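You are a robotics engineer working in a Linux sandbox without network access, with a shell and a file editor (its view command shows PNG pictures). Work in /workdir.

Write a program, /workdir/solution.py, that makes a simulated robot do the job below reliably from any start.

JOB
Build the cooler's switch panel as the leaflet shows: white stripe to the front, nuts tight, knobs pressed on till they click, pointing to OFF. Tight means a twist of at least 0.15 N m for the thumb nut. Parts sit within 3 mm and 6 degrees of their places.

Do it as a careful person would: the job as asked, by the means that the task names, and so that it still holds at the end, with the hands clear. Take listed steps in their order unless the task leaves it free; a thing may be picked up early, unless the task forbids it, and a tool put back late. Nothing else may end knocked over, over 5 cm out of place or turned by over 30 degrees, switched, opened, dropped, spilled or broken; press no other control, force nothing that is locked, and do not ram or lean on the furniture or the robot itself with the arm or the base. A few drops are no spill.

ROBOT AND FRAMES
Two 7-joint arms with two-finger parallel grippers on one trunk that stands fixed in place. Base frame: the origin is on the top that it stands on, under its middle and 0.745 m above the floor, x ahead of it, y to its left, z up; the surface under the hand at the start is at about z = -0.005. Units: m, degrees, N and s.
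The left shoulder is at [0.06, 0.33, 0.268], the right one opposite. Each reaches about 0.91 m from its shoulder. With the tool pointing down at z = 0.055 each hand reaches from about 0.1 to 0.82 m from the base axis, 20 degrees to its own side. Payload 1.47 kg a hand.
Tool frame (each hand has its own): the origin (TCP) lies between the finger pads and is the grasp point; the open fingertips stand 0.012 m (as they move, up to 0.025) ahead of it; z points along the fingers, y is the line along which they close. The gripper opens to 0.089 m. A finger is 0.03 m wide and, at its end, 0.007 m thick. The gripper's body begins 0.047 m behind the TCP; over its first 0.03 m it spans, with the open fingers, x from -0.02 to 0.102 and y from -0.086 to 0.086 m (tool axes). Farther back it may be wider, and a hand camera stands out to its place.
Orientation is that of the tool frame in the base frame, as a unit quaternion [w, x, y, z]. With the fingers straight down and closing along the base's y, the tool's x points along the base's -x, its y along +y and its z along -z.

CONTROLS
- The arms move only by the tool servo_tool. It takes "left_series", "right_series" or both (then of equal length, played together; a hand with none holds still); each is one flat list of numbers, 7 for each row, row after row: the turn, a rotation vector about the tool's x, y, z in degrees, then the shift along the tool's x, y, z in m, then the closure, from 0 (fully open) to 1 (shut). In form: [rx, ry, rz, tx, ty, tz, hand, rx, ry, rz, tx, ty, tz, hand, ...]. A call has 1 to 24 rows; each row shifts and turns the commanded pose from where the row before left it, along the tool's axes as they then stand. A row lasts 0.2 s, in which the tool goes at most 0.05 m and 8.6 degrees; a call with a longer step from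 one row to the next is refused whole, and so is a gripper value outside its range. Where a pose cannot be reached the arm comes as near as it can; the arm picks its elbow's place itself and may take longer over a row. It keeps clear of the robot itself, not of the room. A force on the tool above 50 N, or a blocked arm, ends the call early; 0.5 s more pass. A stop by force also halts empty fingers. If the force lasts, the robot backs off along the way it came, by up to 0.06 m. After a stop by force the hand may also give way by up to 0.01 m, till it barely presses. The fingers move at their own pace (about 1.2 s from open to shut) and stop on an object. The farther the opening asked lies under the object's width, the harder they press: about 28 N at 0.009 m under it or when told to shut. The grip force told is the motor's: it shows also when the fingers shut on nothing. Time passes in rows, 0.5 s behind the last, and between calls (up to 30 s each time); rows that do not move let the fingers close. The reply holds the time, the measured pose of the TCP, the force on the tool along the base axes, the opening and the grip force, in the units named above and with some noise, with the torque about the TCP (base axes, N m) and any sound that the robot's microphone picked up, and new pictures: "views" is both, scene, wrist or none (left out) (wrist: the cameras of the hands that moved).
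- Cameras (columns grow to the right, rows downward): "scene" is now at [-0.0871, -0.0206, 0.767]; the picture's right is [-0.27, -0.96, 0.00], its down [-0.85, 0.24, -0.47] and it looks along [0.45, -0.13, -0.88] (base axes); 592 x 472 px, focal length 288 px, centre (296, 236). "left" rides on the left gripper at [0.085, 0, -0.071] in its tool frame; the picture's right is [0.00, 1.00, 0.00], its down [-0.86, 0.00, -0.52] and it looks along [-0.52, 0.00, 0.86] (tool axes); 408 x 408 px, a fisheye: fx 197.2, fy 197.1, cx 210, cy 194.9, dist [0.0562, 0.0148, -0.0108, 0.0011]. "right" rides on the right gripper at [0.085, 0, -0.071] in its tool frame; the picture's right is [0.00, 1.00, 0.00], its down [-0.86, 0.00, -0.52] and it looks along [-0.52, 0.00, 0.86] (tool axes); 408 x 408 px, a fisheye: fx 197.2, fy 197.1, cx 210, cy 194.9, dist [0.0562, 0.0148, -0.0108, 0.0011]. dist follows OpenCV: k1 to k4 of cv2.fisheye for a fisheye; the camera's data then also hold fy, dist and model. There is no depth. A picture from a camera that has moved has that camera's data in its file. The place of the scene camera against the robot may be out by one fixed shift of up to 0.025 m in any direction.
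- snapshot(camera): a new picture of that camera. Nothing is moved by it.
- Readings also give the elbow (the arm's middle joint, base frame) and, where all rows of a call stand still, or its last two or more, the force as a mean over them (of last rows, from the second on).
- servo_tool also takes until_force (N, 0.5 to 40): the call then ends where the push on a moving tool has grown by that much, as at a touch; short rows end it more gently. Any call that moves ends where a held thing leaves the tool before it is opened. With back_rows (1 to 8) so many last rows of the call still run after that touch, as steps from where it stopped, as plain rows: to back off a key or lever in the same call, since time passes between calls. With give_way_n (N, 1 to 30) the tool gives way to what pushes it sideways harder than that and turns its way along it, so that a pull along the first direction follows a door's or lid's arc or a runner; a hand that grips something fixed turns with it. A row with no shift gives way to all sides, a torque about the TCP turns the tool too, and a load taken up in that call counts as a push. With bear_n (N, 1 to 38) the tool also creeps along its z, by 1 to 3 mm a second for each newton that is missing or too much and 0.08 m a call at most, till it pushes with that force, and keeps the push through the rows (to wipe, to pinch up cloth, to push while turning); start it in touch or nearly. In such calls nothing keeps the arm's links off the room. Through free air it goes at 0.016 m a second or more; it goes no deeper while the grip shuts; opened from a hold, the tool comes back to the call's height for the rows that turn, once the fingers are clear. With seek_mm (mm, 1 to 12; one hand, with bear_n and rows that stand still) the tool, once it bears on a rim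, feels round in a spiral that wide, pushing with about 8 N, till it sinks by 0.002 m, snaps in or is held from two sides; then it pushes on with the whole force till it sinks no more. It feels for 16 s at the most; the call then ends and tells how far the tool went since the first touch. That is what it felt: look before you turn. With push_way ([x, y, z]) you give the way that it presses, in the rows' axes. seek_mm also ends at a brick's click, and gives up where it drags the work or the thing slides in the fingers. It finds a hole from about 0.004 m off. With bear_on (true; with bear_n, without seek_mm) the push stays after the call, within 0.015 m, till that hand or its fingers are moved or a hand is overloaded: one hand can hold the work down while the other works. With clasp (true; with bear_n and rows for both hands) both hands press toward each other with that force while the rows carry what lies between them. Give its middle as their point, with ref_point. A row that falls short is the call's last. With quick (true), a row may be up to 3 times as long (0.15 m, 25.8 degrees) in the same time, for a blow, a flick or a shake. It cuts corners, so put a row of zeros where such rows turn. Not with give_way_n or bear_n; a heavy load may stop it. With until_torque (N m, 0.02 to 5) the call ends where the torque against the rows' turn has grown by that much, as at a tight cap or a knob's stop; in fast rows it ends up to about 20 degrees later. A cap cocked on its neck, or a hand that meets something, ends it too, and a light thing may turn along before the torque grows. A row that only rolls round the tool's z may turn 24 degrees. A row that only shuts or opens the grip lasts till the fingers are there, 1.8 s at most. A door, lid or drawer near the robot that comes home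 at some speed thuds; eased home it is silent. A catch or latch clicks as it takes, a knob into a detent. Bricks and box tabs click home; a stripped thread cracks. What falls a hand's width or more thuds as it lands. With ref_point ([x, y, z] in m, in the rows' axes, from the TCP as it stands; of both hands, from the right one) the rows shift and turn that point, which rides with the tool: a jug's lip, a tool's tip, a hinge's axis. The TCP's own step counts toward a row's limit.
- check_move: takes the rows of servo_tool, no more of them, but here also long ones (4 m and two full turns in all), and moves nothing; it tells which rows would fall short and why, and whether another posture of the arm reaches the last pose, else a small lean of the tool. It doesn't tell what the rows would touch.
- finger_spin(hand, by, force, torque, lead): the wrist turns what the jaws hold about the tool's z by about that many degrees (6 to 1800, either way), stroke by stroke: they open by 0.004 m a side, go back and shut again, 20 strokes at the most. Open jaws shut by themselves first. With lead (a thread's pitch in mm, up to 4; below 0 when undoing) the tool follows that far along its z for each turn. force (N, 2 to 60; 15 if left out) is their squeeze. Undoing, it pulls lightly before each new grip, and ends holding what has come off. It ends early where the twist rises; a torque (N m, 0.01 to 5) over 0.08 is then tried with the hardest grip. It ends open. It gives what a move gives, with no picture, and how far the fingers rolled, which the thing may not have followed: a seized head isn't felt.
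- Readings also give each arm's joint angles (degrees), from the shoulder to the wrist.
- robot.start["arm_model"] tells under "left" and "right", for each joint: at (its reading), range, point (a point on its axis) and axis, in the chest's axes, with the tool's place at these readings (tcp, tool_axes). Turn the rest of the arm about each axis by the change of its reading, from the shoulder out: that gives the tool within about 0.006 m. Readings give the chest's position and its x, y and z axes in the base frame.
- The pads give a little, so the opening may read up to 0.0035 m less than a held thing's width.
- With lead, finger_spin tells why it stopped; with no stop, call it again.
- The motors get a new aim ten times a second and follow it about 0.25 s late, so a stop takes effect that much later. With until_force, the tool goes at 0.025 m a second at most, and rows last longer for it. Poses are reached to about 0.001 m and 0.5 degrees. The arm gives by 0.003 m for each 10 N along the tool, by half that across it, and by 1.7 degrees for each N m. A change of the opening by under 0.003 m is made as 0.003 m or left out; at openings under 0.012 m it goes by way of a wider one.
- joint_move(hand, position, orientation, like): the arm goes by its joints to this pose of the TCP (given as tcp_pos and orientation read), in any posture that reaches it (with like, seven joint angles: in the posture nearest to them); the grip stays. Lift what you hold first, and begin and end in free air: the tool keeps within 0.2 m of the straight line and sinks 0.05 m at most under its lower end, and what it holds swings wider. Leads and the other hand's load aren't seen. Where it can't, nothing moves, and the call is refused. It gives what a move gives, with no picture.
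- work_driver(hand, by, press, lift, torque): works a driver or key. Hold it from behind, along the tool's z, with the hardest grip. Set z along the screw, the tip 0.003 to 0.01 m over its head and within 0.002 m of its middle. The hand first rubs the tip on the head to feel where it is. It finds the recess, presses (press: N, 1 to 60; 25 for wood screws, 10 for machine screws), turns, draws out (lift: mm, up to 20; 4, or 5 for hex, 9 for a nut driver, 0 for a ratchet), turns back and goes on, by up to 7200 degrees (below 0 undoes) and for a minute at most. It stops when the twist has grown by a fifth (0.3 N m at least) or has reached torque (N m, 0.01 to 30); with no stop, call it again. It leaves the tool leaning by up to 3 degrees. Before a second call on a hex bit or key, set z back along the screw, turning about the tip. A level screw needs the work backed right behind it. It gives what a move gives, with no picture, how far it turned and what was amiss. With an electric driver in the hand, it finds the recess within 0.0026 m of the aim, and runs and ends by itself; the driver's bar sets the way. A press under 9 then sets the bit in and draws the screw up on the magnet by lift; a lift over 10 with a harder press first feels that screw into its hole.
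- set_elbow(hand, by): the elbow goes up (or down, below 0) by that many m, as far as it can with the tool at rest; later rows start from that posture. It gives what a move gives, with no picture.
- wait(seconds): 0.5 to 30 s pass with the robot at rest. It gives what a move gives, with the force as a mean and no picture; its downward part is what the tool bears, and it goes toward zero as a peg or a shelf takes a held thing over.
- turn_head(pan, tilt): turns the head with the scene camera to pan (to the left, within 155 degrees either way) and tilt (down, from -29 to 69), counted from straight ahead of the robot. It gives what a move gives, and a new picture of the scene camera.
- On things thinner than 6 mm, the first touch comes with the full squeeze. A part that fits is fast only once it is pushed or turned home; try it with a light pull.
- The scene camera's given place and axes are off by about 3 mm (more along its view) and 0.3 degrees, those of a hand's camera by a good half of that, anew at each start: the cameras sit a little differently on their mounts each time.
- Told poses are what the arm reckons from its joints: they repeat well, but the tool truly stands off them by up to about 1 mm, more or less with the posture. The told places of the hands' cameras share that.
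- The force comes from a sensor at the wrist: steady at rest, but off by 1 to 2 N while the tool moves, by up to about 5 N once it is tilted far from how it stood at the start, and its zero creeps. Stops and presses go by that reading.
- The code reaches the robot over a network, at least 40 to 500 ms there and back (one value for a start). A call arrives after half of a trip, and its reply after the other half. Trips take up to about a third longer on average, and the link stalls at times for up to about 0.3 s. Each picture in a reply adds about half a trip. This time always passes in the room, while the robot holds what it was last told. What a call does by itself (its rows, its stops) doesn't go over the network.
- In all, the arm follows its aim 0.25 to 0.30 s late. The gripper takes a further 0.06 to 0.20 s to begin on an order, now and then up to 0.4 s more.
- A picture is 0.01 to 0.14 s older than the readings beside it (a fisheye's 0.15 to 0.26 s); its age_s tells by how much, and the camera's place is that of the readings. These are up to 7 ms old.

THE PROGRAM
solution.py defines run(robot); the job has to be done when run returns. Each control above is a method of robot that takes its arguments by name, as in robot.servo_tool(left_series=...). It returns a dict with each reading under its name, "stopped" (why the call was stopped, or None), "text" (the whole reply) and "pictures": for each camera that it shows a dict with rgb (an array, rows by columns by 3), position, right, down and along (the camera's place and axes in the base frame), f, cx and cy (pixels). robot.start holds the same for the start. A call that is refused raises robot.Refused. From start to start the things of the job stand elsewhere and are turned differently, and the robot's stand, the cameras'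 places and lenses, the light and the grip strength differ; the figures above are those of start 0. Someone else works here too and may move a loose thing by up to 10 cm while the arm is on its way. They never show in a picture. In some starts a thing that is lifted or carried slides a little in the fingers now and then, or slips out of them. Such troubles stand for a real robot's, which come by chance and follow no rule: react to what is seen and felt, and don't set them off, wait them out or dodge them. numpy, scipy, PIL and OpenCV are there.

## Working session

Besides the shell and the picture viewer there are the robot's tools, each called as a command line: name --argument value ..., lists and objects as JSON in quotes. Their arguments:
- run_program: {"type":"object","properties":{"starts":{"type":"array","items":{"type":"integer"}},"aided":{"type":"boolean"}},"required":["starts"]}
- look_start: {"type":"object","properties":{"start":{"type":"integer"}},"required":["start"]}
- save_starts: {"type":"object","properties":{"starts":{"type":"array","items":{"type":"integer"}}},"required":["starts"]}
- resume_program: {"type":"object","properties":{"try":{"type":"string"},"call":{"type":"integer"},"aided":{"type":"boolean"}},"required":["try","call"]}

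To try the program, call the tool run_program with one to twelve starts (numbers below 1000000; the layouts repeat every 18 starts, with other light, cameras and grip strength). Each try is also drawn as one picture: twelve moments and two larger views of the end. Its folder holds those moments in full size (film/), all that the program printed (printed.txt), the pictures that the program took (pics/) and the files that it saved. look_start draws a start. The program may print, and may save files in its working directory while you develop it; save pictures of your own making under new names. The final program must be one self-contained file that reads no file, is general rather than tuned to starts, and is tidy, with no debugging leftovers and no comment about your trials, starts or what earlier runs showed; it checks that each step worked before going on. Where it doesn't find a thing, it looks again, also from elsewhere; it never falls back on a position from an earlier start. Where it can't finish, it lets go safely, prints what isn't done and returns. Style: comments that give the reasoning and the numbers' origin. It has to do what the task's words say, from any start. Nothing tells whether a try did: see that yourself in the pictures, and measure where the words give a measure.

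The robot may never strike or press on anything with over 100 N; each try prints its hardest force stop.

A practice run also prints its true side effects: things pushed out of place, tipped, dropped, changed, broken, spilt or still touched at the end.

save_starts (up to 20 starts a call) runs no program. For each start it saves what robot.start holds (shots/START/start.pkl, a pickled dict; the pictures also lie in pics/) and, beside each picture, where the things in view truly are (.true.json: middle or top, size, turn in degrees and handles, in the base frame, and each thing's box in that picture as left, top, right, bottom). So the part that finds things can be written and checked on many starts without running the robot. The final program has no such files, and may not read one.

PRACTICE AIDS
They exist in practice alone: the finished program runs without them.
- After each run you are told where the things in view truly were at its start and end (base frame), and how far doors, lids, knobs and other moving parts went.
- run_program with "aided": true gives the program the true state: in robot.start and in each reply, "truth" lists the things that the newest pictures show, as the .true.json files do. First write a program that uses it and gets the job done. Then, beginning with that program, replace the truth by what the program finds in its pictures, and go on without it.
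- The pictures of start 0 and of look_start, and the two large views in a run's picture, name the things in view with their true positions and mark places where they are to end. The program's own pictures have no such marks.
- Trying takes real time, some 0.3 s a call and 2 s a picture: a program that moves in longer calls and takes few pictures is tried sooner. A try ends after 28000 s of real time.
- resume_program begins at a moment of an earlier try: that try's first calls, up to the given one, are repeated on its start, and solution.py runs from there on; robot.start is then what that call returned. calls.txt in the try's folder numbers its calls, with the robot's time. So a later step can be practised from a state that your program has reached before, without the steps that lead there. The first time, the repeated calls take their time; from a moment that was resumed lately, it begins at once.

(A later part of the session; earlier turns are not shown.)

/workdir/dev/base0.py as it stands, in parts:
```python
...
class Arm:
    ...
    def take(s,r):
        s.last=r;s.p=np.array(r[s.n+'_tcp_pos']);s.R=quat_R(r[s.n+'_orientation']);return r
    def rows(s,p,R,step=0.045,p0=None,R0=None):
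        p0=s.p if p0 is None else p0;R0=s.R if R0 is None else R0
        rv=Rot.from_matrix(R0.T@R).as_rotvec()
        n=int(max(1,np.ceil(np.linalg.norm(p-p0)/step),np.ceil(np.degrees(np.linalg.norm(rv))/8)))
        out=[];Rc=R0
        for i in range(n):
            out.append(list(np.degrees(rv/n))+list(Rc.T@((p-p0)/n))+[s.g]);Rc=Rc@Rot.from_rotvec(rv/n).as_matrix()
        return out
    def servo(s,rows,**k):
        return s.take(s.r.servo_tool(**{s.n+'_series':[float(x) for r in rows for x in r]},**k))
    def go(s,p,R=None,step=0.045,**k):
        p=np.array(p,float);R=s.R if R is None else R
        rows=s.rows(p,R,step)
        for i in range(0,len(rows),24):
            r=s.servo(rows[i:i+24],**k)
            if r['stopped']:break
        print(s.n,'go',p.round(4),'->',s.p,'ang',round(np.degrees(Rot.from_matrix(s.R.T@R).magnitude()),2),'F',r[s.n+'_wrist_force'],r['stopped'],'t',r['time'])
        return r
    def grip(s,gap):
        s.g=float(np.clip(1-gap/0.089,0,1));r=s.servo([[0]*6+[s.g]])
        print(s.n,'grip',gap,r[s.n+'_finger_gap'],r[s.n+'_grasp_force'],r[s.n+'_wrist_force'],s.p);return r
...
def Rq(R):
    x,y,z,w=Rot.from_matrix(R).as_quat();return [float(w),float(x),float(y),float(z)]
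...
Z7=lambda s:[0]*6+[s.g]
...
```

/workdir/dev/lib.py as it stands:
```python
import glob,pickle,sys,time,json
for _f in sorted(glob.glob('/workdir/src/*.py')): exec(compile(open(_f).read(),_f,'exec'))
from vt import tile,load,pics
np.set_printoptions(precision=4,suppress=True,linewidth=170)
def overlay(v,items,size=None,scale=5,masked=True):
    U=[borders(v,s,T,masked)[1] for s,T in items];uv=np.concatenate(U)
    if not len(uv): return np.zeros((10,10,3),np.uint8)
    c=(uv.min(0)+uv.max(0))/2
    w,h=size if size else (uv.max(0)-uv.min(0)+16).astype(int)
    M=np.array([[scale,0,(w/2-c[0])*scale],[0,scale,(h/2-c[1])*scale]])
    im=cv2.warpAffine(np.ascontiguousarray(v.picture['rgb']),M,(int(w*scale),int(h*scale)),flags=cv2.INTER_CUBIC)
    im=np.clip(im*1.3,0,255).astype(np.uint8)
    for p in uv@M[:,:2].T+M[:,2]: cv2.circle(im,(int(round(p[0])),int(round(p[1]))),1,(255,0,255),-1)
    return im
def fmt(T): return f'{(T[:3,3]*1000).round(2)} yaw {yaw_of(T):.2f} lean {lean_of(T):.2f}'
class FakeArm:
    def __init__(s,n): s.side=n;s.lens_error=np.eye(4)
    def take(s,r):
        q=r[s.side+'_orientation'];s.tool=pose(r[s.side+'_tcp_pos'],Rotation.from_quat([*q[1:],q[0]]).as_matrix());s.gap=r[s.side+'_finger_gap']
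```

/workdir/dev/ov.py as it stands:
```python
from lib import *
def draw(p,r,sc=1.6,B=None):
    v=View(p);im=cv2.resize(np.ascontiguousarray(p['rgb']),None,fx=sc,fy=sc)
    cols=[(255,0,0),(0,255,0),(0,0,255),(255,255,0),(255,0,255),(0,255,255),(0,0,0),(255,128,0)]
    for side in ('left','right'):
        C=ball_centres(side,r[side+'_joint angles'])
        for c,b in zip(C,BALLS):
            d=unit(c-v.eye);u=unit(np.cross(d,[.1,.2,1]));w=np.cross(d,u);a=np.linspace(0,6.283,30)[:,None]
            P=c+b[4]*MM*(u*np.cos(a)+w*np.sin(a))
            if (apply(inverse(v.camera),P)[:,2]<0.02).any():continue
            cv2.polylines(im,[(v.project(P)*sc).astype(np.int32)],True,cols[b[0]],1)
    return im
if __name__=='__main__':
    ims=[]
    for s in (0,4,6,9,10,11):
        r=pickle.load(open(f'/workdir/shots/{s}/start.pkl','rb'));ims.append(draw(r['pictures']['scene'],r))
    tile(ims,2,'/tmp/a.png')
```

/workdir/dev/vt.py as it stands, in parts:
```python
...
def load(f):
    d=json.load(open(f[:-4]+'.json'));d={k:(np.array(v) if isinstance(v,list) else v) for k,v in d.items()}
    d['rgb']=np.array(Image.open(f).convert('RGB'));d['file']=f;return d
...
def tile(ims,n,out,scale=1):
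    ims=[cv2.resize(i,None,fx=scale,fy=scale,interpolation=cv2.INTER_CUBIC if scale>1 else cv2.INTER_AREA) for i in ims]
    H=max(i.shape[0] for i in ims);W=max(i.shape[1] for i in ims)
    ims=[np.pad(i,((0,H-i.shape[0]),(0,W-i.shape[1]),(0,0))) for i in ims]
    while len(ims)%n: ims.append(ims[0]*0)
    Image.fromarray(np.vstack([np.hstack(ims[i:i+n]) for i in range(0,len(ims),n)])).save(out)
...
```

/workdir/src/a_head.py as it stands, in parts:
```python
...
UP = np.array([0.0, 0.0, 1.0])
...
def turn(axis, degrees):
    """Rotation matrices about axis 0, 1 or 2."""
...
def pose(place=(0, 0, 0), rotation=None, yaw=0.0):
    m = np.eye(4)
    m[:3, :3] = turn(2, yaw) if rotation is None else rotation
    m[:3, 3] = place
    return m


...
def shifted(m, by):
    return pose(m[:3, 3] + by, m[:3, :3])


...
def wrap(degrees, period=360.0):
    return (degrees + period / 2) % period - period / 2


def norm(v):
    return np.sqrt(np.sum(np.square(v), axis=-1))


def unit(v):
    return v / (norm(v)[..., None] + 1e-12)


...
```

View /tmp/a.png

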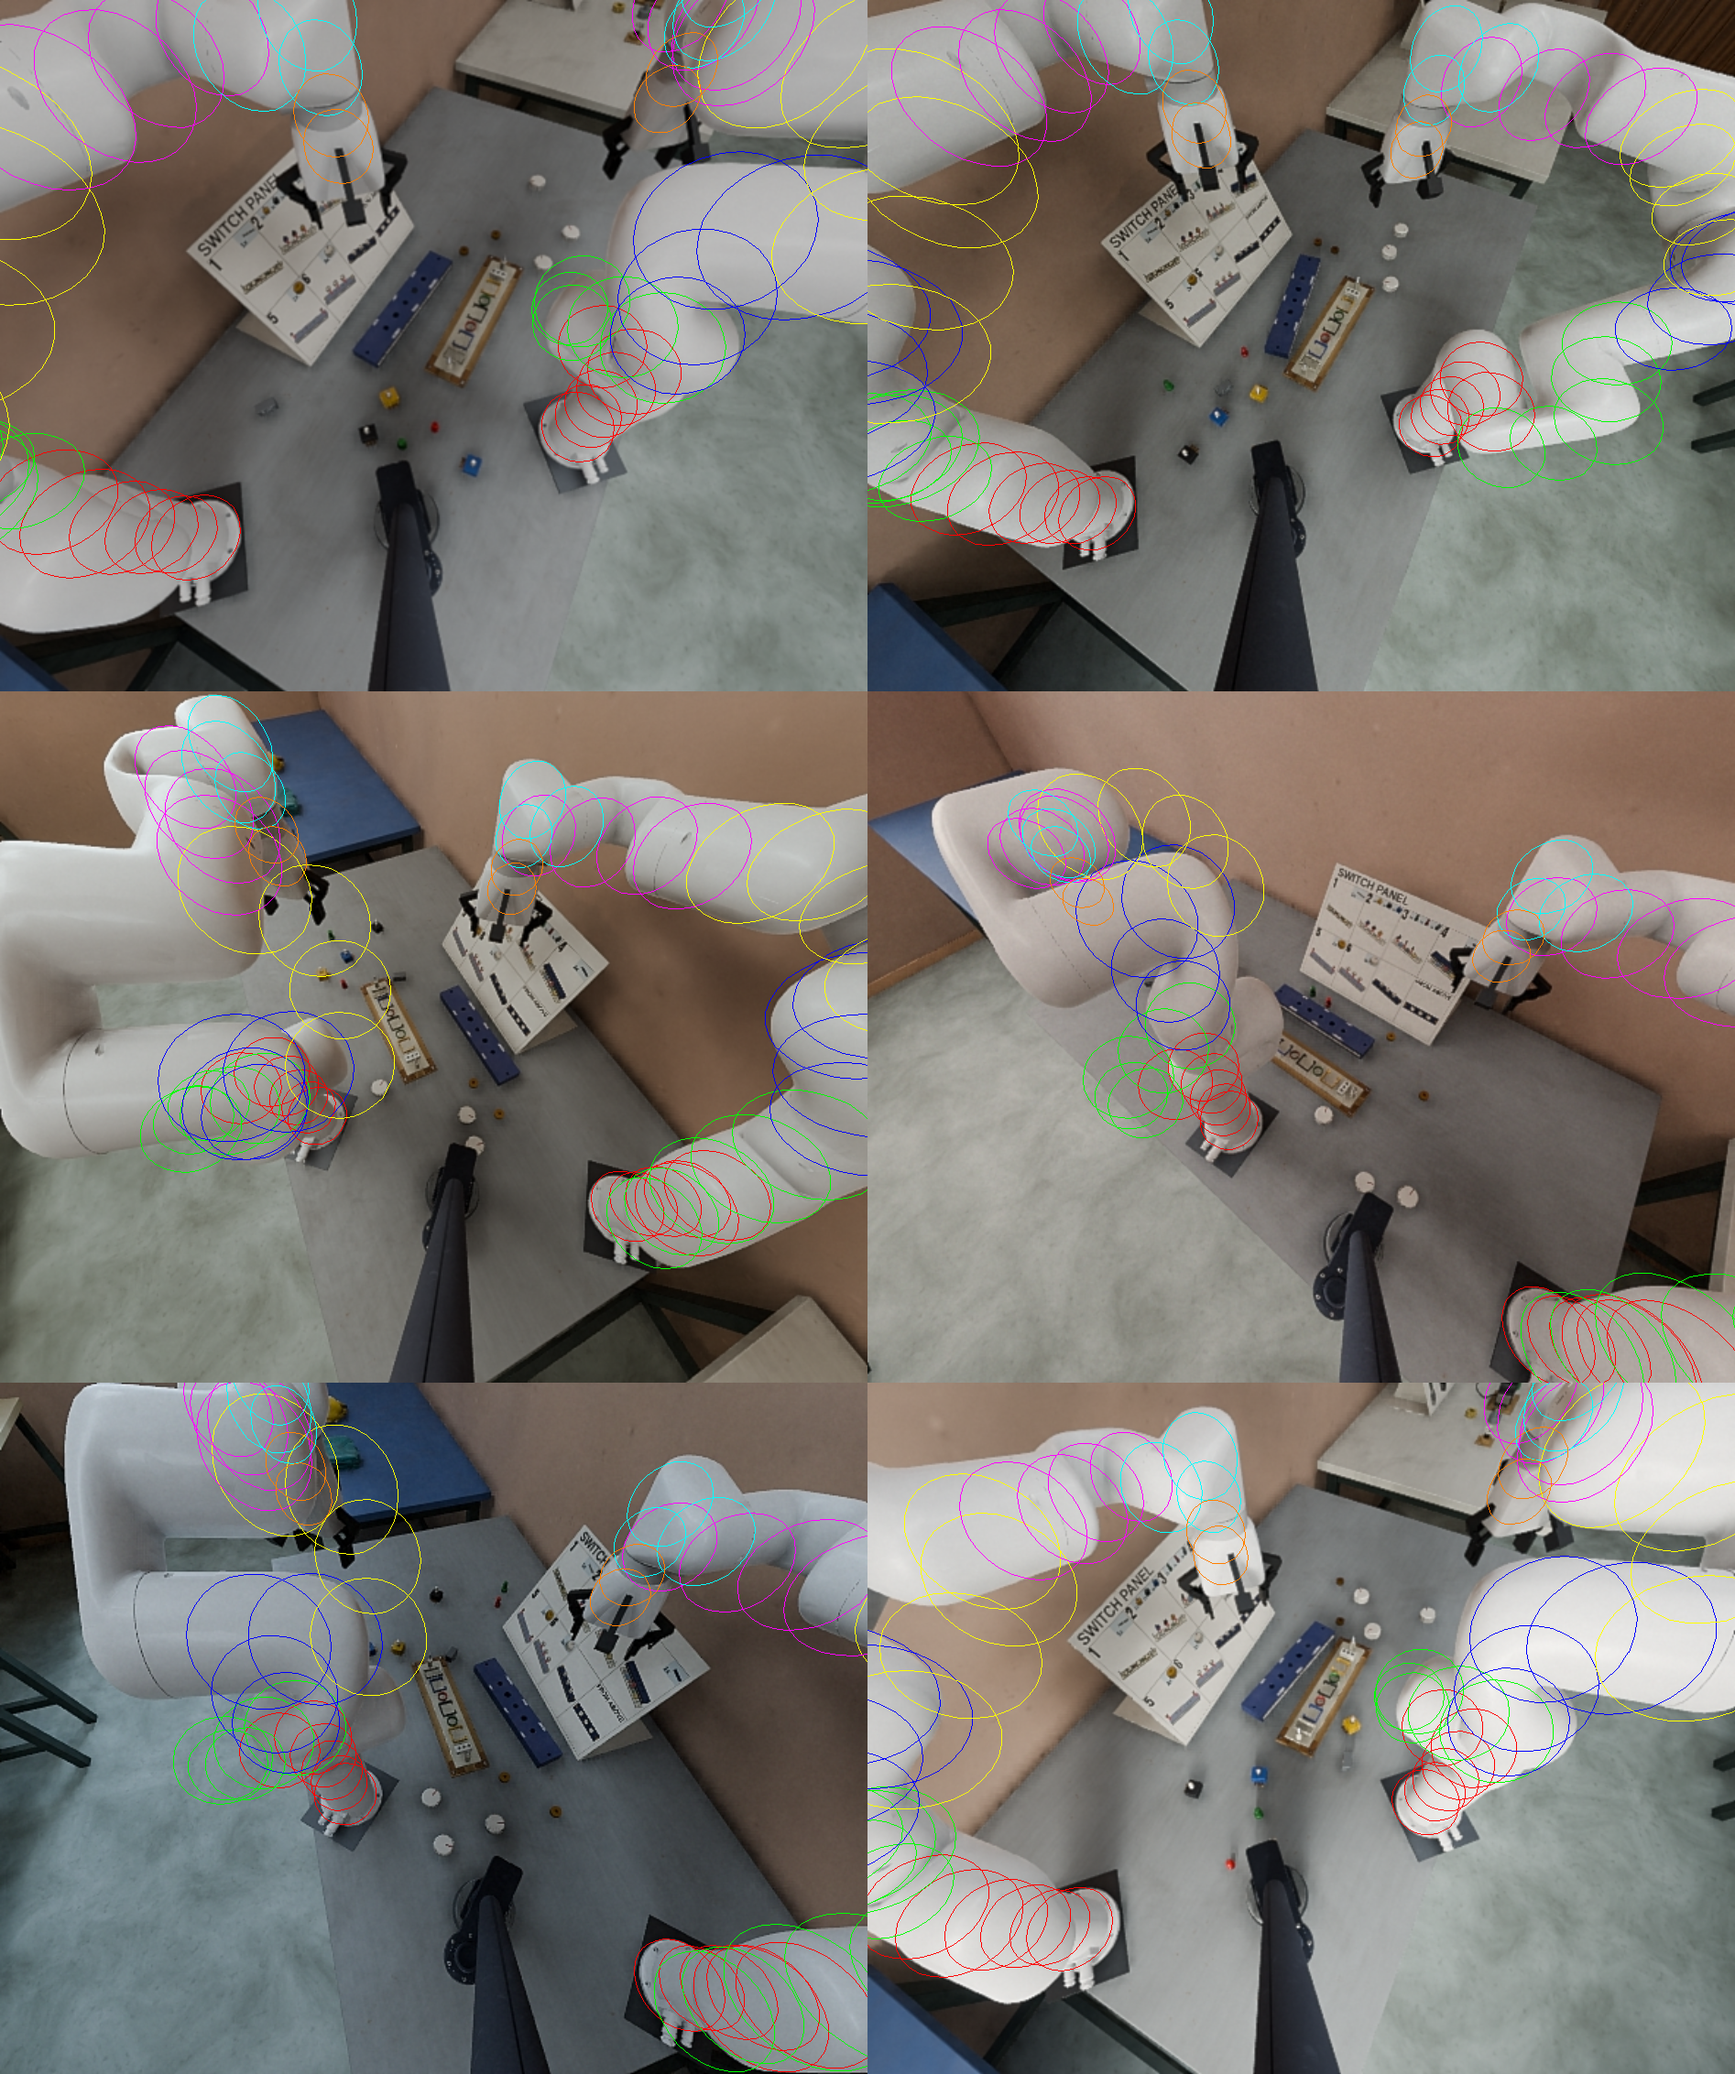

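```bash
cd /workdir; cat > src/e_body.py <<'E'
# ----------------------------------------------------------------------------
# The robot's body: kinematics and a coat of balls for clearance
# ----------------------------------------------------------------------------

# Steps from joint to joint with all joints at zero, worked out from arm_model.
# The left arm is the right one's mirror image.
SHOULDER = {'left': np.array([0.06, 0.33, 0.268]), 'right': np.array([0.06, -0.33, 0.268])}
SENSE = {'left': np.array([-1, 1, -1, 1, -1, 1, -1]), 'right': np.ones(7)}
STEPS = np.array([[0, 0, 0], [0, 0, 0], [0, 0, 293], [52.5, 0, 0], [-77.5, 0, 342.5], [0, 0, 0], [-76, 0, 97]]) * MM
TOOL_LENGTH = 0.1498
RANGES = np.array([[-175, 175], [-116, 118], [-175, 175], [-3, 181], [-175, 175], [-95, 178], [-175, 175]])

# Link (7 is the tool), centre and radius in mm, laid over pictures of the arms.
BALLS = np.array([
    (0, 0, 0, -255, 62), (0, 0, 0, -200, 50), (0, 0, 0, -150, 50), (0, 0, 0, -100, 50), (0, 0, 0, -50, 52), (0, 0, -10, 0, 55), (0, 0, 35, 0, 55),
    (1, 0, 65, 0, 52), (1, 0, 80, 60, 40), (1, 0, 70, 125, 48), (1, 0, 30, 135, 52), (1, 0, 0, 150, 52),
    (2, 0, 0, -80, 48), (2, 20, 0, -40, 50), (2, 52, 5, 0, 52), (2, 52, -35, 0, 50),
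    (3, 0, -65, 0, 46), (3, -35, -75, 55, 36), (3, -75, -60, 115, 44), (3, -77, -5, 115, 48),
    (4, 0, 0, -170, 46), (4, 0, 0, -120, 46), (4, 0, 45, -70, 38), (4, 0, 50, 0, 40),
    (5, 0, 0, 0, 45), (5, -76, 0, -10, 45), (5, -76, 0, 45, 42),
    (7, 0, 0, -145, 42), (7, 0, 0, -105, 42), (7, 0, 30, -70, 24), (7, 0, -30, -70, 24),
    (7, 0, 62, -50, 22), (7, 0, -62, -50, 22), (7, 90, 0, -84, 22), (7, 58, 0, -105, 14),
])


def link_frames(side, joints):
    """Origins (..., 8, 3) and axes (..., 8, 3, 3) of the seven links and the tool."""
    joints = np.asarray(joints) * SENSE[side]
    origin, axes, origins, frames = SHOULDER[side], np.eye(3), [], []
    for i in range(7):
        origin = origin + axes @ STEPS[i]
        axes = axes @ turn(2 - i % 2, joints[..., i])
        origins.append(np.broadcast_to(origin, axes.shape[:-1]))
        frames.append(axes)
    origins.append(origin + axes[..., 2] * TOOL_LENGTH)
    frames.append(axes * [-1, -1, 1])
    return np.stack(origins, -2), np.stack(frames, -3)


def tool_at(side, joints):
    origins, frames = link_frames(side, joints)
    return pose(origins[7], frames[7])


def ball_centres(side, joints, balls=BALLS):
    origins, frames = link_frames(side, joints)
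    link, local = balls[:, 0].astype(int), balls[:, 1:4] * [MM, MM * SENSE[side][0], MM]
    return origins[..., link, :] + np.einsum('...nij,nj->...ni', frames[..., link, :, :], local)


def postures(side, tool, rolls=np.arange(-168, 169, 4.0)):
    """All joint sets that give a tool pose, solved exactly for a row of last-joint angles."""
    axes6 = (tool[:3, :3] * [-1, -1, 1]) @ turn(2, -rolls)
    wrist = tool[:3, 3] - tool[:3, 2] * TOOL_LENGTH - axes6 @ STEPS[6] - SHOULDER[side]
    upper, fore = STEPS[2] + STEPS[3], STEPS[4]

    def slope(v):
        return np.degrees(np.arctan2(v[..., 0], v[..., 2]))

    found = []
    with np.errstate(invalid='ignore'):
        cos = (norm(wrist) ** 2 - norm(upper) ** 2 - norm(fore) ** 2) / (2 * norm(upper) * norm(fore))
        q4 = np.degrees(np.arccos(cos)) + slope(upper) - slope(fore)
        in4, in6 = turn(1, -q4) @ upper + fore, np.einsum('nji,nj->ni', axes6, wrist)
        first = np.degrees(np.arcsin(-in6[:, 1] / in4[:, 0]))
        for q5 in (first, 180 - first):
            q6 = slope(np.einsum('nij,nj->ni', turn(2, -q5), in4)) - slope(in6)
            m = axes6 @ turn(1, -q6) @ turn(2, -q5) @ turn(1, -q4)
            for s in (1, -1):
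                q1, q3 = np.degrees(np.arctan2([s * m[:, 1, 2], s * m[:, 2, 1]], [s * m[:, 0, 2], -s * m[:, 2, 0]]))
                found.append(np.c_[q1, s * np.degrees(np.arccos(m[:, 2, 2])), q3, q4, q5, q6, rolls])
        joints = wrap(np.concatenate(found))
    return joints[slack(joints) > 6] * SENSE[side]


def slack(joints):
    """Degrees left to the nearest joint's end."""
    return np.minimum(joints - RANGES[:, 0], RANGES[:, 1] - joints).min(-1)


def self_gap(centres):
    """Room between an arm's forearm and hand on one side and its pillar and upper arm on the other."""
    near, far = BALLS[:, 0] <= 1, BALLS[:, 0] >= 4
    between = norm(centres[..., near, None, :] - centres[..., None, far, :])
    return (between - (BALLS[near, 4, None] + BALLS[far, 4]) * MM).min((-1, -2))


def downward(yaw, pitch=0.0):
    """Tool axes with the fingers down, the camera behind them, leaning ahead by pitch."""
    return turn(2, yaw) @ turn(1, -pitch) @ np.diag([-1.0, 1, -1])


E
cd dev; python - <<'E'
from lib import *
np.set_printoptions(precision=0)
t=time.time()
for r in (0.2,0.17,0.14,0.115):
  for yaw in range(-180,180,45):
    T=pose([0.06+r,-.33,0.03],downward(yaw));Q=postures('right',T,np.arange(-168,169,2.))
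    if not len(Q): print(r,yaw,'none');continue
    g=self_gap(ball_centres('right',Q));out=[]
    for flip in (0,1):
        k=(abs(Q[:,4])>90)==flip
        if k.any():
            c=-np.minimum(g[k],0.03)*3000-np.minimum(slack(Q[k]),15)*2+0.1*abs(wrap(Q[k,2]));i=c.argmin();out.append(f'{Q[k][i]} gap {g[k][i]*1000:.0f}')
        else: out.append('-')
    print(r,yaw,*out,sep=' | ')
print(time.time()-t)
E
```

```text
0.2 | -180 | - | [ -71.    9.   78.  154.  160.  -25. -154.] gap 43
0.2 | -135 | - | [  71.    9.  -79.  155. -159.  -25.  108.] gap 91
0.2 | -90 | - | [  71.    9.  -78.  154. -160.  -25.   64.] gap 67
0.2 | -45 | - | [  71.    9.  -79.  155. -159.  -25.   18.] gap 79
0.2 | 0 | - | [  71.    9.  -78.  154. -160.  -25.  -26.] gap 38
0.2 | 45 | - | [  71.    9.  -79.  155. -159.  -25.  -72.] gap 79
0.2 | 90 | - | [  71.    9.  -78.  154. -160.  -25. -116.] gap 67
0.2 | 135 | - | [ -71.    9.   79.  155.  159.  -25. -108.] gap 42
0.17 | -180 | - | [  78.   -9.  -70.  160.  159.  -24. -152.] gap 61
0.17 | -135 | - | [  91.  -25.  -73.  166.  130.  -32. -160.] gap 61
0.17 | -90 | - | [ 78.  -9. -70. 160. 159. -24. 118.] gap 37
0.17 | -45 | - | [ 78.  -9. -70. 160. 160. -24.  72.] gap 52
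0.17 | 0 | - | [ 78.  -9. -70. 160. 159. -24.  28.] gap 8
0.17 | 45 | - | [ 78.  -9. -70. 160. 160. -24. -18.] gap 52
0.17 | 90 | - | [ 78.  -9. -70. 160. 159. -24. -62.] gap 37
0.17 | 135 | - | [  78.   -9.  -70.  160.  160.  -24. -108.] gap 61
0.14 | -180 | - | [  54.  -12.  -44.  166.  159.  -23. -150.] gap 33
0.14 | -135 | - | [ 51. -11. -42. 166. 161. -23. 162.] gap 34
0.14 | -90 | - | [ 54. -12. -44. 166. 159. -23. 120.] gap 7
0.14 | -45 | - | [ 53. -11. -43. 166. 160. -23.  74.] gap 27
0.14 | 0 | - | [ -54.  -12.   44.  166. -159.  -23.  -30.] gap -22
0.14 | 45 | - | [ 53. -11. -43. 166. 160. -23. -16.] gap 27
0.14 | 90 | - | [ 54. -12. -44. 166. 159. -23. -60.] gap 7
0.14 | 135 | - | [  53.  -11.  -43.  166.  160.  -23. -106.] gap 33
0.115 | -180 | - | [  34.  -14.  -25.  171.  165.  -23. -156.] gap 11
0.115 | -135 | - | [ 33. -14. -24. 171. 165. -23. 158.] gap 11
0.115 | -90 | - | [ -34.  -14.   25.  171. -165.  -23.   66.] gap -18
0.115 | -45 | - | [ 35. -14. -26. 171. 164. -23.  70.] gap 10
0.115 | 0 | - | [ 34. -14. -25. 171. 165. -23.  24.] gap -47
0.115 | 45 | - | [ 35. -14. -26. 171. 164. -23. -20.] gap 10
0.115 | 90 | - | [ 34. -14. -25. 171. 165. -23. -66.] gap -18
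0.115 | 135 | - | [  33.  -14.  -24.  171.  165.  -23. -112.] gap 11
0.04762625694274902
```

```bash
cd /workdir; cat > dev/e7.py <<'E'
import time
def best(side,T,flip=None,near=None):
    Q=postures(side,T,np.arange(-168,169,2.))
    if flip is not None: Q=Q[(abs(Q[:,4])>90)==flip]
    if not len(Q): return None
    g=self_gap(ball_centres(side,Q))
    c=-np.minimum(g,0.03)*3000-np.minimum(slack(Q),15)*2+0.1*abs(Q[:,2]) if near is None else abs(Q-near).sum(1)
    return Q[c.argmin()]
def jq(A,q):
    T=tool_at(A.n,q);t=time.time();q0=np.array(A.last[A.n+'_joint angles'])
    path=q0+np.linspace(0,1,20)[:,None]*(q-q0);P=link_frames(A.n,path)[0][:,7];d=unit(P[-1]-P[0]);dev=norm(np.cross(P-P[0],d)).max()
    info=f'dev {dev:.2f} sink {min(P[0,2],P[-1,2])-P[:,2].min():.3f} pathgap {self_gap(ball_centres(A.n,path)).min():.3f} gap {self_gap(ball_centres(A.n,q)):.3f}'
    try: r=A.take(A.r.joint_move(hand=A.n,position=T[:3,3].tolist(),orientation=Rq(T[:3,:3]),like=q.tolist()))
    except A.r.Refused as e: print('REFUSED',q.round(),info,str(e)[:200],round(time.time()-t,1));return False
    print('jq',q.round(),np.round(r[A.n+'_joint angles']-q),info,r['stopped'],r['time'],round(time.time()-t,1));return True
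def run(robot):
    np.set_printoptions(suppress=True,linewidth=200)
    L=Arm(robot,'left');R=Arm(robot,'right');log=[]
    def shot(A,cam):
        r=A.servo([Z7(A)],views=cam);log.append(r)
    jq(R,best('right',pose([0.25,-0.4,0.3],downward(60)),0))
    jq(L,best('left',pose([0.25,0.1,0.3],downward(90,-110)))if 0 else best('left',pose([0.28,0.05,0.3],downward(-100,50)),0));shot(L,'wrist')
    robot.turn_head(pan=-70,tilt=50);shot(R,'scene')
    az=-70;u=turn(2,az)[:,0];B=np.array([.06,-.33,0])
    home=best('right',pose(B+0.3*u+0.2*UP,downward(az+180)),0)
    for n,(r_,yaw) in enumerate(((0.2,180),(0.17,135),(0.17,45),(0.15,90),(0.14,180),(0.14,-135),(0.125,180),(0.125,45),(0.115,180),(0.105,180))):
        print('----',r_,yaw)
        if n%2==0: jq(R,home)
        T=pose(B+r_*u+0.025*UP,downward(az+yaw));q=best('right',T)
        if q is None: continue
        print('low',q.round(),self_gap(ball_centres('right',q)).round(3))
        for h in (0.07,0.04):
            qh=best('right',shifted(T,h*UP),near=q)
            if qh is not None and jq(R,qh):break
        else:
            qh=best('right',shifted(T,0.07*UP+0.07*u),near=q)
            if not jq(R,qh): continue
            R.go(T[:3,3]+0.06*UP,T[:3,:3])
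        t=time.time();c=robot.check_move(right_series=[float(x) for r in R.rows(T[:3,3],T[:3,:3],0.02) for x in r]);print(c['text'],round(time.time()-t,1))
        R.go(T[:3,3],T[:3,:3],step=0.02);q=np.array(R.last['right_joint angles']);print('   at',q,self_gap(ball_centres('right',q)).round(3))
        R.servo([Z7(R)]*10);print('   still',R.last['right_joint angles'],R.p)
        if n in (0,4,8): shot(L,'both')
        R.go(T[:3,3]+0.08*UP,T[:3,:3],step=0.02);print('   up',R.last['right_joint angles'])
    jq(R,home)
    jq(R,best('right',pose([0.3,-0.2,0.25],downward(180)),0));shot(L,'wrist')
    jq(R,best('right',pose([0.3,-0.2,0.25],downward(90)),0));shot(L,'wrist');R.grip(0.03);shot(L,'wrist')
    jq(R,home)
    for p,yaw,pitch in (([0.1,0.12,0.1],-130,40),([-0.03,0.12,0.12],-90,40),([-0.15,0.1,0.15],-45,20),([0.2,0.0,0.2],180,0)):
        q=best('left',pose(p,downward(yaw,pitch)))
        if q is not None and jq(L,q): shot(L,'wrist')
    pickle.dump(log,open('log.pkl','wb'))
    jq(L,best('left',pose([0.38,-0.1,0.12],downward(-90)),0))
    jq(L,best('left',pose([0.57,0.33,0.12],downward(-60)),0))
E
cat dev/base0.py src/a_head.py src/e_body.py dev/e7.py > solution.py
```

```text
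(no output)
```

run_program --starts '[12]' --aided true

```text
start 12: the program ran to its end; ended at 166 s after 89 calls; force stops 1, the hardest at 146 N; side effects: panel leaflet is still touched; picture: runs/009_start12/film.png
truly, at the start (base frame, m): blue switch middle [0.338, 0.291, 0.011], turned -111.0 degrees; black switch middle [0.36, 0.351, 0.011], turned -73.0 degrees; yellow switch middle [0.369, 0.167, 0.011], turned -92.0 degrees; capacitor middle [0.299, 0.224, 0.001], turned 23.0 degrees; pilot lamp middle [0.223, 0.268, 0.006], turned 134.0 degrees; fuse holder middle [0.234, 0.185, 0.007], turned 6.0 degrees; face plate middle [0.361, -0.056, 0.004], turned -88.0 degrees; thumb nut middle [0.347, -0.266, -0.002], turned 10.0 degrees; thumb nut middle [0.308, -0.38, -0.002], turned 3.0 degrees; pointer knob middle [0.167, -0.25, 0.0], turned -49.0 degrees; pointer knob middle [0.212, -0.332, 0.0], turned -174.0 degrees; pointer knob middle [0.22, -0.415, 0.0], turned -95.0 degrees; panel leaflet middle [0.547, -0.027, 0.124], turned -90.0 degrees; panel chassis middle [0.214, -0.033, 0.021], turned -92.0 degrees
truly, at the end (base frame, m): blue switch middle [0.338, 0.291, 0.011], turned -111.0 degrees; black switch middle [0.36, 0.351, 0.011], turned -73.0 degrees; yellow switch middle [0.369, 0.167, 0.011], turned -92.0 degrees; capacitor middle [0.299, 0.224, 0.001], turned 23.0 degrees; pilot lamp middle [0.223, 0.268, 0.006], turned 134.0 degrees; fuse holder middle [0.234, 0.185, 0.007], turned 6.0 degrees; face plate middle [0.361, -0.056, 0.004], turned -88.0 degrees; thumb nut middle [0.347, -0.266, -0.002], turned 10.0 degrees; thumb nut middle [0.308, -0.38, -0.002], turned 3.0 degrees; pointer knob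 middle [0.167, -0.25, 0.0], turned -49.0 degrees; pointer knob middle [0.212, -0.332, 0.0], turned -174.0 degrees; pointer knob middle [0.22, -0.415, 0.0], turned -95.0 degrees; panel leaflet middle [0.607, 0.025, 0.135], turned -92.0 degrees; panel chassis middle [0.214, -0.033, 0.021], turned -92.0 degrees
 0.000 pathgap 0.004 gap 0.004 it found no way there; nothing moved 0.1
jq [ -38.  -16.  -26.  157.  168.  -39. -164.] [ 4. -1. -4.  0. -2. -0.  2.] dev 0.00 sink 0.000 pathgap 0.021 gap 0.075 None 125.9 0.7
right go [ 0.0959 -0.4287  0.085 ] -> [ 0.1028 -0.4478  0.0875] ang 0.12 F [0.5, -0.2, 0.0] None t 126.9
right hand would fall short: row 1, 2, 3, 4 (row 1: the arm would meet the robot's body; short by 0.012 m and 0.0 degrees; no clear posture reaches the last pose from here; it does with the tool turned by [14.0, 5.0, 0.0] degrees about the base axes) 0.1
right go [ 0.0959 -0.4287  0.025 ] -> [ 0.1023 -0.447   0.084 ] ang 0.12 F [0.1, -0.1, 0.4] None t 127.7
   at [ -29.6  -28.3  -27.5  167.6  160.1  -39.6 -148.6] 0.023
   still [-29.6, -28.4, -27.5, 167.6, 160.1, -39.6, -148.6] [ 0.1022 -0.447   0.084 ]
right go [ 0.0959 -0.4287  0.105 ] -> [ 0.1023 -0.447   0.084 ] ang 0.17 F [0.1, -0.2, 0.0] None t 131.1
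   up [-29.6, -28.4, -27.5, 167.6, 160.1, -39.6, -148.6]
jq [-70. -33.   0. 151.   0.  61.   0.] [ 1.  0. -1. -0. -1.  0.  1.] dev 0.09 sink 0.000 pathgap 0.023 gap 0.107 None 135.2 2.3
jq [ 28. -41.   1. 148.   0.  73.  28.] [-1. -0.  1.  0.  1. -0. -0.] dev 0.10 sink 0.000 pathgap 0.108 gap 0.115 None 137.9 1.6
jq [ 28. -41.   1. 148.   0.  73. 118.] [-0. -0.  0.  0.  0. -0. -0.] dev 0.00 sink 0.000 pathgap 0.114 gap 0.115 None 141.3 1.5
right grip 0.03 0.0299 0.0 [0.0, -0.1, 0.1] [ 0.2999 -0.2002  0.2502]
jq [-70. -33.   0. 151.   0.  61.   0.] [ 2.  0. -2. -0. -1.  0.  1.] dev 0.10 sink 0.000 pathgap 0.107 gap 0.107 None 147.6 2.0
jq [126. -71. -69. 166. 132. -40. -28.] [-0.  0.  0.  0.  0.  0. -0.] dev 0.06 sink 0.000 pathgap 0.059 gap 0.059 None 150.5 2.0
REFUSED [ -73.   41. -130.  171.  165.  -19.   78.] dev 0.30 sink 0.086 pathgap -0.029 gap 0.006 it found no way there; nothing moved 0.1
jq [143. -23.   2. 154. -24.  55. -66.] [-4. -0.  4.  0.  2. -1. -2.] dev 0.27 sink 0.000 pathgap 0.059 gap 0.102 None 156.4 3.1
jq [ 70. -20.  -3. 142.  -1.  58.  68.] [-2. -0.  2.  0.  1.  0. -0.] dev 0.05 sink 0.000 pathgap 0.101 gap 0.130 None 160.9 2.2
jq [ 51.  20.   2. 110.  -1.  50. 144.] [-0.  0.  0. -0.  0.  0. -0.] dev 0.02 sink 0.000 pathgap 0.129 gap 0.189 None 164.0 1.4
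jq [  0.  15.  -0. 117.   0.  48. 120.] [24.  0.  1. -2. -1.  0. 12.] dev 0.06 sink 0.000 pathgap 0.178 gap 0.178 stopped (left hand): the force on the tool passed its limit at 146 N (the readings are from after the stop); the commanded pose is now the measured one 165.5 1.2
```

```bash
cd /workdir; cut -c1-330 runs/009*/printed.txt
```

```text
jq [-20. -57.  -0. 147.  -0.  90. 100.] [-1. -0.  1.  0.  1. -0. -1.] dev 0.06 sink 0.000 pathgap 0.088 gap 0.088 None 5.7 3.3
jq [ 27. -40.  -0. 153.  55.  63.  82.] [-1.  0.  1. -0.  1.  1. -1.] dev 0.01 sink 0.000 pathgap 0.105 gap 0.105 None 11.0 3.2
---- 0.2 180
jq [-70. -33.   0. 151.   0.  61.   0.] [ 2.  0. -2. -0. -1.  0.  1.] dev 0.04 sink 0.000 pathgap 0.087 gap 0.107 None 17.2 1.8
low [-134.    9.   71.  155.  160.  -24. -154.] 0.046
jq [-168.   32.  117.  156.  140.  -48. -128.] [ 4.  5. -1.  1. -5. -3.  6.] dev 0.17 sink 0.051 pathgap 0.040 gap 0.045 None 22.6 3.3
every row is in reach 0.3
right go [ 0.1284 -0.5179  0.025 ] -> [ 0.1282 -0.5179  0.0255] ang 0.32 F [0.4, 0.0, 0.2] None t 24.2
   at [-146.7   25.4   93.1  159.8  128.   -33.  -115.9] 0.026
   still [-146.9, 25.3, 93.2, 159.9, 127.9, -32.8, -115.8] [ 0.128  -0.5179  0.0253]
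right go [ 0.1284 -0.5179  0.105 ] -> [ 0.1284 -0.5175  0.105 ] ang 0.34 F [0.1, 0.2, 0.1] None t 29.1
   up [-165.9, 37.5, 117.2, 155.7, 137.2, -52.6, -123.6]
---- 0.17 135
low [ 22. -21. -75. 165. 133. -29. -74.] 0.061
jq [ 10. -40. -57. 163. 136. -52. -74.] [ 0. -0. -0.  0. -0. -0.  0.] dev 0.12 sink 0.028 pathgap 0.034 gap 0.064 None 33.3 2.8
every row is in reach 0.2
right go [ 0.1181 -0.4897  0.025 ] -> [ 0.1179 -0.4899  0.0251] ang 0.3 F [0.4, -0.1, -0.3] None t 34.7
   at [ 23.4 -25.5 -75.5 166.  128.  -31.6 -68. ] 0.061
   still [23.3, -25.5, -75.4, 166.0, 128.0, -31.6, -68.0] [ 0.118  -0.4898  0.0252]
right go [ 0.1181 -0.4897  0.105 ] -> [ 0.1178 -0.49    0.1051] ang 0.26 F [0.0, 0.1, -0.3] None t 38.7
   up [9.0, -42.4, -54.7, 162.0, 137.1, -54.4, -73.8]
---- 0.17 45
jq [-70. -33.   0. 151.   0.  61.   0.] [ 2. -0. -2.  0. -1. -0.  1.] dev 0.10 sink 0.000 pathgap 0.062 gap 0.107 None 44.2 3.1
low [ 22. -21. -75. 165. 133. -29.  16.] 0.052
jq [ 10. -40. -57. 163. 136. -52.  16.] [-1.  1.  0. -0.  1.  1. -1.] dev 0.10 sink 0.000 pathgap 0.052 gap 0.052 None 47.8 2.0
every row is in reach 0.1
right go [ 0.1181 -0.4897  0.025 ] -> [ 0.1184 -0.4905  0.025 ] ang 0.17 F [0.2, 0.0, 0.4] None t 49.2
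   at [ 23.8 -23.2 -76.1 165.1 130.8 -30.4  19. ] 0.053
   still [23.6, -23.3, -75.9, 165.1, 130.8, -30.4, 19.0] [ 0.1185 -0.4906  0.0253]
right go [ 0.1181 -0.4897  0.105 ] -> [ 0.1177 -0.4899  0.1052] ang 0.49 F [-0.2, 0.1, 0.2] None t 53.2
   up [6.5, -40.8, -53.3, 161.9, 138.7, -53.0, 13.8]
---- 0.15 90
low [ -4.  -9. -56. 165. 159. -22. -60.] 0.016
REFUSED [-23. -26. -34. 162. 158. -41. -58.] dev 0.01 sink 0.000 pathgap 0.019 gap 0.019 it found no way there; nothing moved 0.1
REFUSED [-20. -19. -39. 164. 158. -33. -58.] dev 0.00 sink 0.000 pathgap 0.016 gap 0.016 it found no way there; nothing moved 0.1
jq [ -2. -13. -60. 148. 163. -39. -68.] [ 2. -1. -1.  0. -2. -0.  2.] dev 0.00 sink 0.000 pathgap 0.053 gap 0.088 None 55.7 1.4
right go [ 0.1113 -0.471   0.085 ] -> [ 0.1129 -0.4771  0.0855] ang 0.27 F [0.3, 0.0, 0.1] None t 56.7
right hand would fall short: row 1, 2, 3, 4 (row 1: the arm would meet the robot's body; short by 0.007 m and 0.0 degrees; no clear posture reaches the last pose from here; it does with the tool turned by [6.0, 14.0, 0.0] degrees about the base axes) 0.1
right go [ 0.1113 -0.471   0.025 ] -> [ 0.1127 -0.4764  0.0772] ang 0.42 F [0.1, -0.2, 0.1] None t 57.6
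   at [-11.7 -23.5 -44.3 162.6 153.2 -38.3 -51.6] 0.022
   still [-11.7, -23.5, -44.3, 162.6, 153.2, -38.3, -51.6] [ 0.1129 -0.4766  0.0773]
right go [ 0.1113 -0.471   0.105 ] -> [ 0.1129 -0.4766  0.0773] ang 0.42 F [0.1, -0.3, 0.1] None t 61.0
   up [-11.7, -23.5, -44.3, 162.6, 153.2, -38.3, -51.6]
---- 0.14 180
jq [-70. -33.   0. 151.   0.  61.   0.] [ 2.  0. -2. -0. -1.  0.  1.] dev 0.10 sink 0.000 pathgap 0.022 gap 0.107 None 64.8 2.1
low [ -12.  -10.  -48.  166.  159.  -22. -150.] 0.032
jq [ -26.  -28.  -31.  164.  159.  -42. -148.] [ 5. -2. -3.  0. -3. -1.  4.] dev 0.09 sink 0.000 pathgap 0.039 gap 0.039 None 68.7 2.3
every row is in reach 0.1
right go [ 0.1079 -0.4616  0.025 ] -> [ 0.107  -0.4622  0.0254] ang 0.12 F [0.3, -0.1, 0.2] None t 70.2
   at [  -7.2  -11.9  -51.7  166.8  155.5  -22.6 -145.3] 0.033
   still [-7.4, -12.0, -51.4, 166.8, 155.4, -22.6, -145.3] [ 0.1071 -0.4622  0.0256]
right go [ 0.1079 -0.4616  0.105 ] -> [ 0.1088 -0.4617  0.1044] ang 0.23 F [0.0, -0.2, -0.1] None t 75.0
   up [-15.7, -33.1, -36.0, 164.5, 153.4, -46.5, -138.0]
---- 0.14 -135
low [-16. -10. -45. 166. 161. -22. 162.] 0.033
jq [-29. -27. -29. 164. 161. -41. 164.] [-2.  0.  1. -0.  1.  0. -2.] dev 0.00 sink 0.000 pathgap -0.020 gap 0.036 None 81.7 3.9
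every row is in reach 0.2
right go [ 0.1079 -0.4616  0.025 ] -> [ 0.1076 -0.4619  0.0249] ang 0.12 F [0.0, 0.0, 0.1] None t 83.1
   at [-25.9  -7.8 -37.8 165.6 166.8 -21.2 153.7] 0.033
   still [-25.9, -7.9, -37.9, 165.5, 166.8, -21.2, 153.6] [ 0.1077 -0.4622  0.0252]
right go [ 0.1079 -0.4616  0.105 ] -> [ 0.1082 -0.4614  0.1047] ang 0.24 F [0.1, -0.2, 0.2] None t 87.2
   up [-32.1, -27.8, -25.8, 163.3, 162.5, -43.4, 162.5]
---- 0.125 180
jq [-70. -33.   0. 151.   0.  61.   0.] [ 2. -0. -2.  0. -1. -0.  1.] dev 0.08 sink 0.000 pathgap 0.034 gap 0.107 None 91.6 2.6
low [ -27.  -11.  -33.  169.  163.  -21. -154.] 0.019
jq [ -34.  -29.  -24.  167.  163.  -42. -152.] [ 5. -2. -3.  0. -3. -1.  5.] dev 0.08 sink 0.000 pathgap 0.026 gap 0.026 None 95.7 2.3
every row is in reach 0.2
right go [ 0.1028 -0.4475  0.025 ] -> [ 0.1026 -0.4472  0.0247] ang 0.38 F [-0.3, -0.2, 0.2] None t 97.2
   at [ -18.7  -12.7  -39.   169.6  157.8  -21.9 -146.5] 0.018
   still [-18.8, -12.9, -38.9, 169.7, 157.7, -21.9, -146.5] [ 0.1028 -0.4473  0.025 ]
right go [ 0.1028 -0.4475  0.105 ] -> [ 0.1028 -0.4477  0.1058] ang 0.44 F [0.1, 0.0, -0.1] None t 101.4
   up [-23.1, -34.4, -30.3, 166.3, 157.2, -46.9, -142.5]
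---- 0.125 45
low [-26. -11. -34. 169. 162. -21. -18.] 0.017
jq [-33. -30. -25. 167. 162. -42. -16.] [ 2. -1. -1.  0. -1. -0.  2.] dev 0.00 sink 0.000 pathgap -0.006 gap 0.017 None 104.7 1.9
right hand would fall short: row 4 (row 4: the arm would meet the robot's body; short by 0.017 m and 0.0 degrees; no clear posture reaches the last pose from here; it does with the tool turned by [6.0, 14.0, 0.0] degrees about the base axes) 0.1
right go [ 0.1028 -0.4475  0.025 ] -> [ 0.1028 -0.4474  0.0448] ang 0.13 F [0.2, 0.0, 0.2] None t 106.2
   at [-27.9 -17.9 -30.9 169.1 160.2 -27.8 -14.7] 0.016
   still [-27.9, -17.9, -30.8, 169.1, 160.1, -27.8, -14.7] [ 0.1028 -0.4475  0.0449]
right go [ 0.1028 -0.4475  0.105 ] -> [ 0.1024 -0.4475  0.1051] ang 0.46 F [0.4, -0.3, -0.3] None t 110.2
   up [-29.8, -32.5, -26.3, 166.0, 160.7, -45.4, -13.9]
---- 0.115 180
jq [-70. -33.   0. 151.   0.  61.   0.] [ 1. -0. -1.  0. -0. -0.  0.] dev 0.08 sink 0.000 pathgap 0.020 gap 0.107 None 114.1 2.2
low [ -35.  -12.  -26.  171.  165.  -21. -156.] 0.01
REFUSED [ -38.  -31.  -20.  168.  165.  -42. -154.] dev 0.08 sink 0.000 pathgap 0.017 gap 0.017 it found no way there; nothing moved 0.1
REFUSED [ -37.  -24.  -22.  170.  164.  -34. -154.] dev 0.09 sink 0.000 pathgap 0.013 gap 0.013 it found no way there; nothing moved 0.1
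jq [ -34.  -14.  -30.  155.  168.  -38. -164.] [ 5. -1. -4.  0. -2. -0.  3.] dev 0.10 sink 0.000 pathgap 0.084 gap 0.084 None 118.6 2.4
right go [ 0.0993 -0.4381  0.085 ] -> [ 0.1024 -0.4463  0.0867] ang 0.12 F [0.2, -0.1, 0.0] None t 119.6
right hand would fall short: row 1, 2, 3, 4 (row 1: the arm would meet the robot's body; short by 0.014 m and 0.0 degrees; no clear posture reaches the last pose from here; it does with the tool turned by [6.0, 14.0, 0.0] degrees about the base axes) 0.1
right go [ 0.0993 -0.4381  0.025 ] -> [ 0.1021 -0.4461  0.0844] ang 0.12 F [0.2, -0.3, 0.2] None t 120.4
   at [ -26.   -29.7  -29.6  168.   158.1  -40.4 -145.2] 0.021
   still [-26.0, -29.7, -29.6, 168.0, 158.1, -40.5, -145.2] [ 0.1022 -0.4462  0.0845]
right go [ 0.0993 -0.4381  0.105 ] -> [ 0.1022 -0.4462  0.0845] ang 0.17 F [0.0, 0.0, 0.3] None t 124.7
   up [-26.0, -29.7, -29.6, 168.0, 158.1, -40.5, -145.2]
---- 0.105 180
low [ -41.  -14.  -21.  173.  166.  -21. -158.] 0.001
REFUSED [ -42.  -33.  -17.  170.  166.  -43. -156.] dev 0.00 sink 0.000 pathgap 0.007 gap 0.007 it found no way there; nothing moved 0.1
REFUSED [ -41.  -26.  -18.  172.  166.  -34. -156.] dev 0.00 sink 0.000 pathgap 0.004 gap 0.004 it found no way there; nothing moved 0.1
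jq [ -38.  -16.  -26.  157.  168.  -39. -164.] [ 4. -1. -4.  0. -2. -0.  2.] dev 0.00 sink 0.000 pathgap 0.021 gap 0.075 None 125.9 0.7
right go [ 0.0959 -0.4287  0.085 ] -> [ 0.1028 -0.4478  0.0875] ang 0.12 F [0.5, -0.2, 0.0] None t 126.9
right hand would fall short: row 1, 2, 3, 4 (row 1: the arm would meet the robot's body; short by 0.012 m and 0.0 degrees; no clear posture reaches the last pose from here; it does with the tool turned by [14.0, 5.0, 0.0] degrees about the base axes) 0.1
right go [ 0.0959 -0.4287  0.025 ] -> [ 0.1023 -0.447   0.084 ] ang 0.12 F [0.1, -0.1, 0.4] None t 127.7
   at [ -29.6  -28.3  -27.5  167.6  160.1  -39.6 -148.6] 0.023
   still [-29.6, -28.4, -27.5, 167.6, 160.1, -39.6, -148.6] [ 0.1022 -0.447   0.084 ]
right go [ 0.0959 -0.4287  0.105 ] -> [ 0.1023 -0.447   0.084 ] ang 0.17 F [0.1, -0.2, 0.0] None t 131.1
   up [-29.6, -28.4, -27.5, 167.6, 160.1, -39.6, -148.6]
jq [-70. -33.   0. 151.   0.  61.   0.] [ 1.  0. -1. -0. -1.  0.  1.] dev 0.09 sink 0.000 pathgap 0.023 gap 0.107 None 135.2 2.3
jq [ 28. -41.   1. 148.   0.  73.  28.] [-1. -0.  1.  0.  1. -0. -0.] dev 0.10 sink 0.000 pathgap 0.108 gap 0.115 None 137.9 1.6
jq [ 28. -41.   1. 148.   0.  73. 118.] [-0. -0.  0.  0.  0. -0. -0.] dev 0.00 sink 0.000 pathgap 0.114 gap 0.115 None 141.3 1.5
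right grip 0.03 0.0299 0.0 [0.0, -0.1, 0.1] [ 0.2999 -0.2002  0.2502]
jq [-70. -33.   0. 151.   0.  61.   0.] [ 2.  0. -2. -0. -1.  0.  1.] dev 0.10 sink 0.000 pathgap 0.107 gap 0.107 None 147.6 2.0
jq [126. -71. -69. 166. 132. -40. -28.] [-0.  0.  0.  0.  0.  0. -0.] dev 0.06 sink 0.000 pathgap 0.059 gap 0.059 None 150.5 2.0
REFUSED [ -73.   41. -130.  171.  165.  -19.   78.] dev 0.30 sink 0.086 pathgap -0.029 gap 0.006 it found no way there; nothing moved 0.1
jq [143. -23.   2. 154. -24.  55. -66.] [-4. -0.  4.  0.  2. -1. -2.] dev 0.27 sink 0.000 pathgap 0.059 gap 0.102 None 156.4 3.1
jq [ 70. -20.  -3. 142.  -1.  58.  68.] [-2. -0.  2.  0.  1.  0. -0.] dev 0.05 sink 0.000 pathgap 0.101 gap 0.130 None 160.9 2.2
jq [ 51.  20.   2. 110.  -1.  50. 144.] [-0.  0.  0. -0.  0.  0. -0.] dev 0.02 sink 0.000 pathgap 0.129 gap 0.189 None 164.0 1.4
jq [  0.  15.  -0. 117.   0.  48. 120.] [24.  0.  1. -2. -1.  0. 12.] dev 0.06 sink 0.000 pathgap 0.178 gap 0.178 stopped (left hand): the force on the tool passed its limit at 146 N (the readings are from after the stop); the commanded pose is now the measured one 165.5 1.2
```

```bash
cd /workdir/dev; cat > t5.py <<'E'
from ov import *
log=pickle.load(open(glob.glob('../runs/009*/log.pkl')[0],'rb'))
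ims=[]
for r in log:
    for k,p in r['pictures'].items(): ims.append(draw(p,r,1.6 if k!='scene' else 1.1))
print(len(ims))
tile(ims[:9],3,'/tmp/a.png');tile(ims[9:],3,'/tmp/b.png')
E
python t5.py
```

```text
14
```

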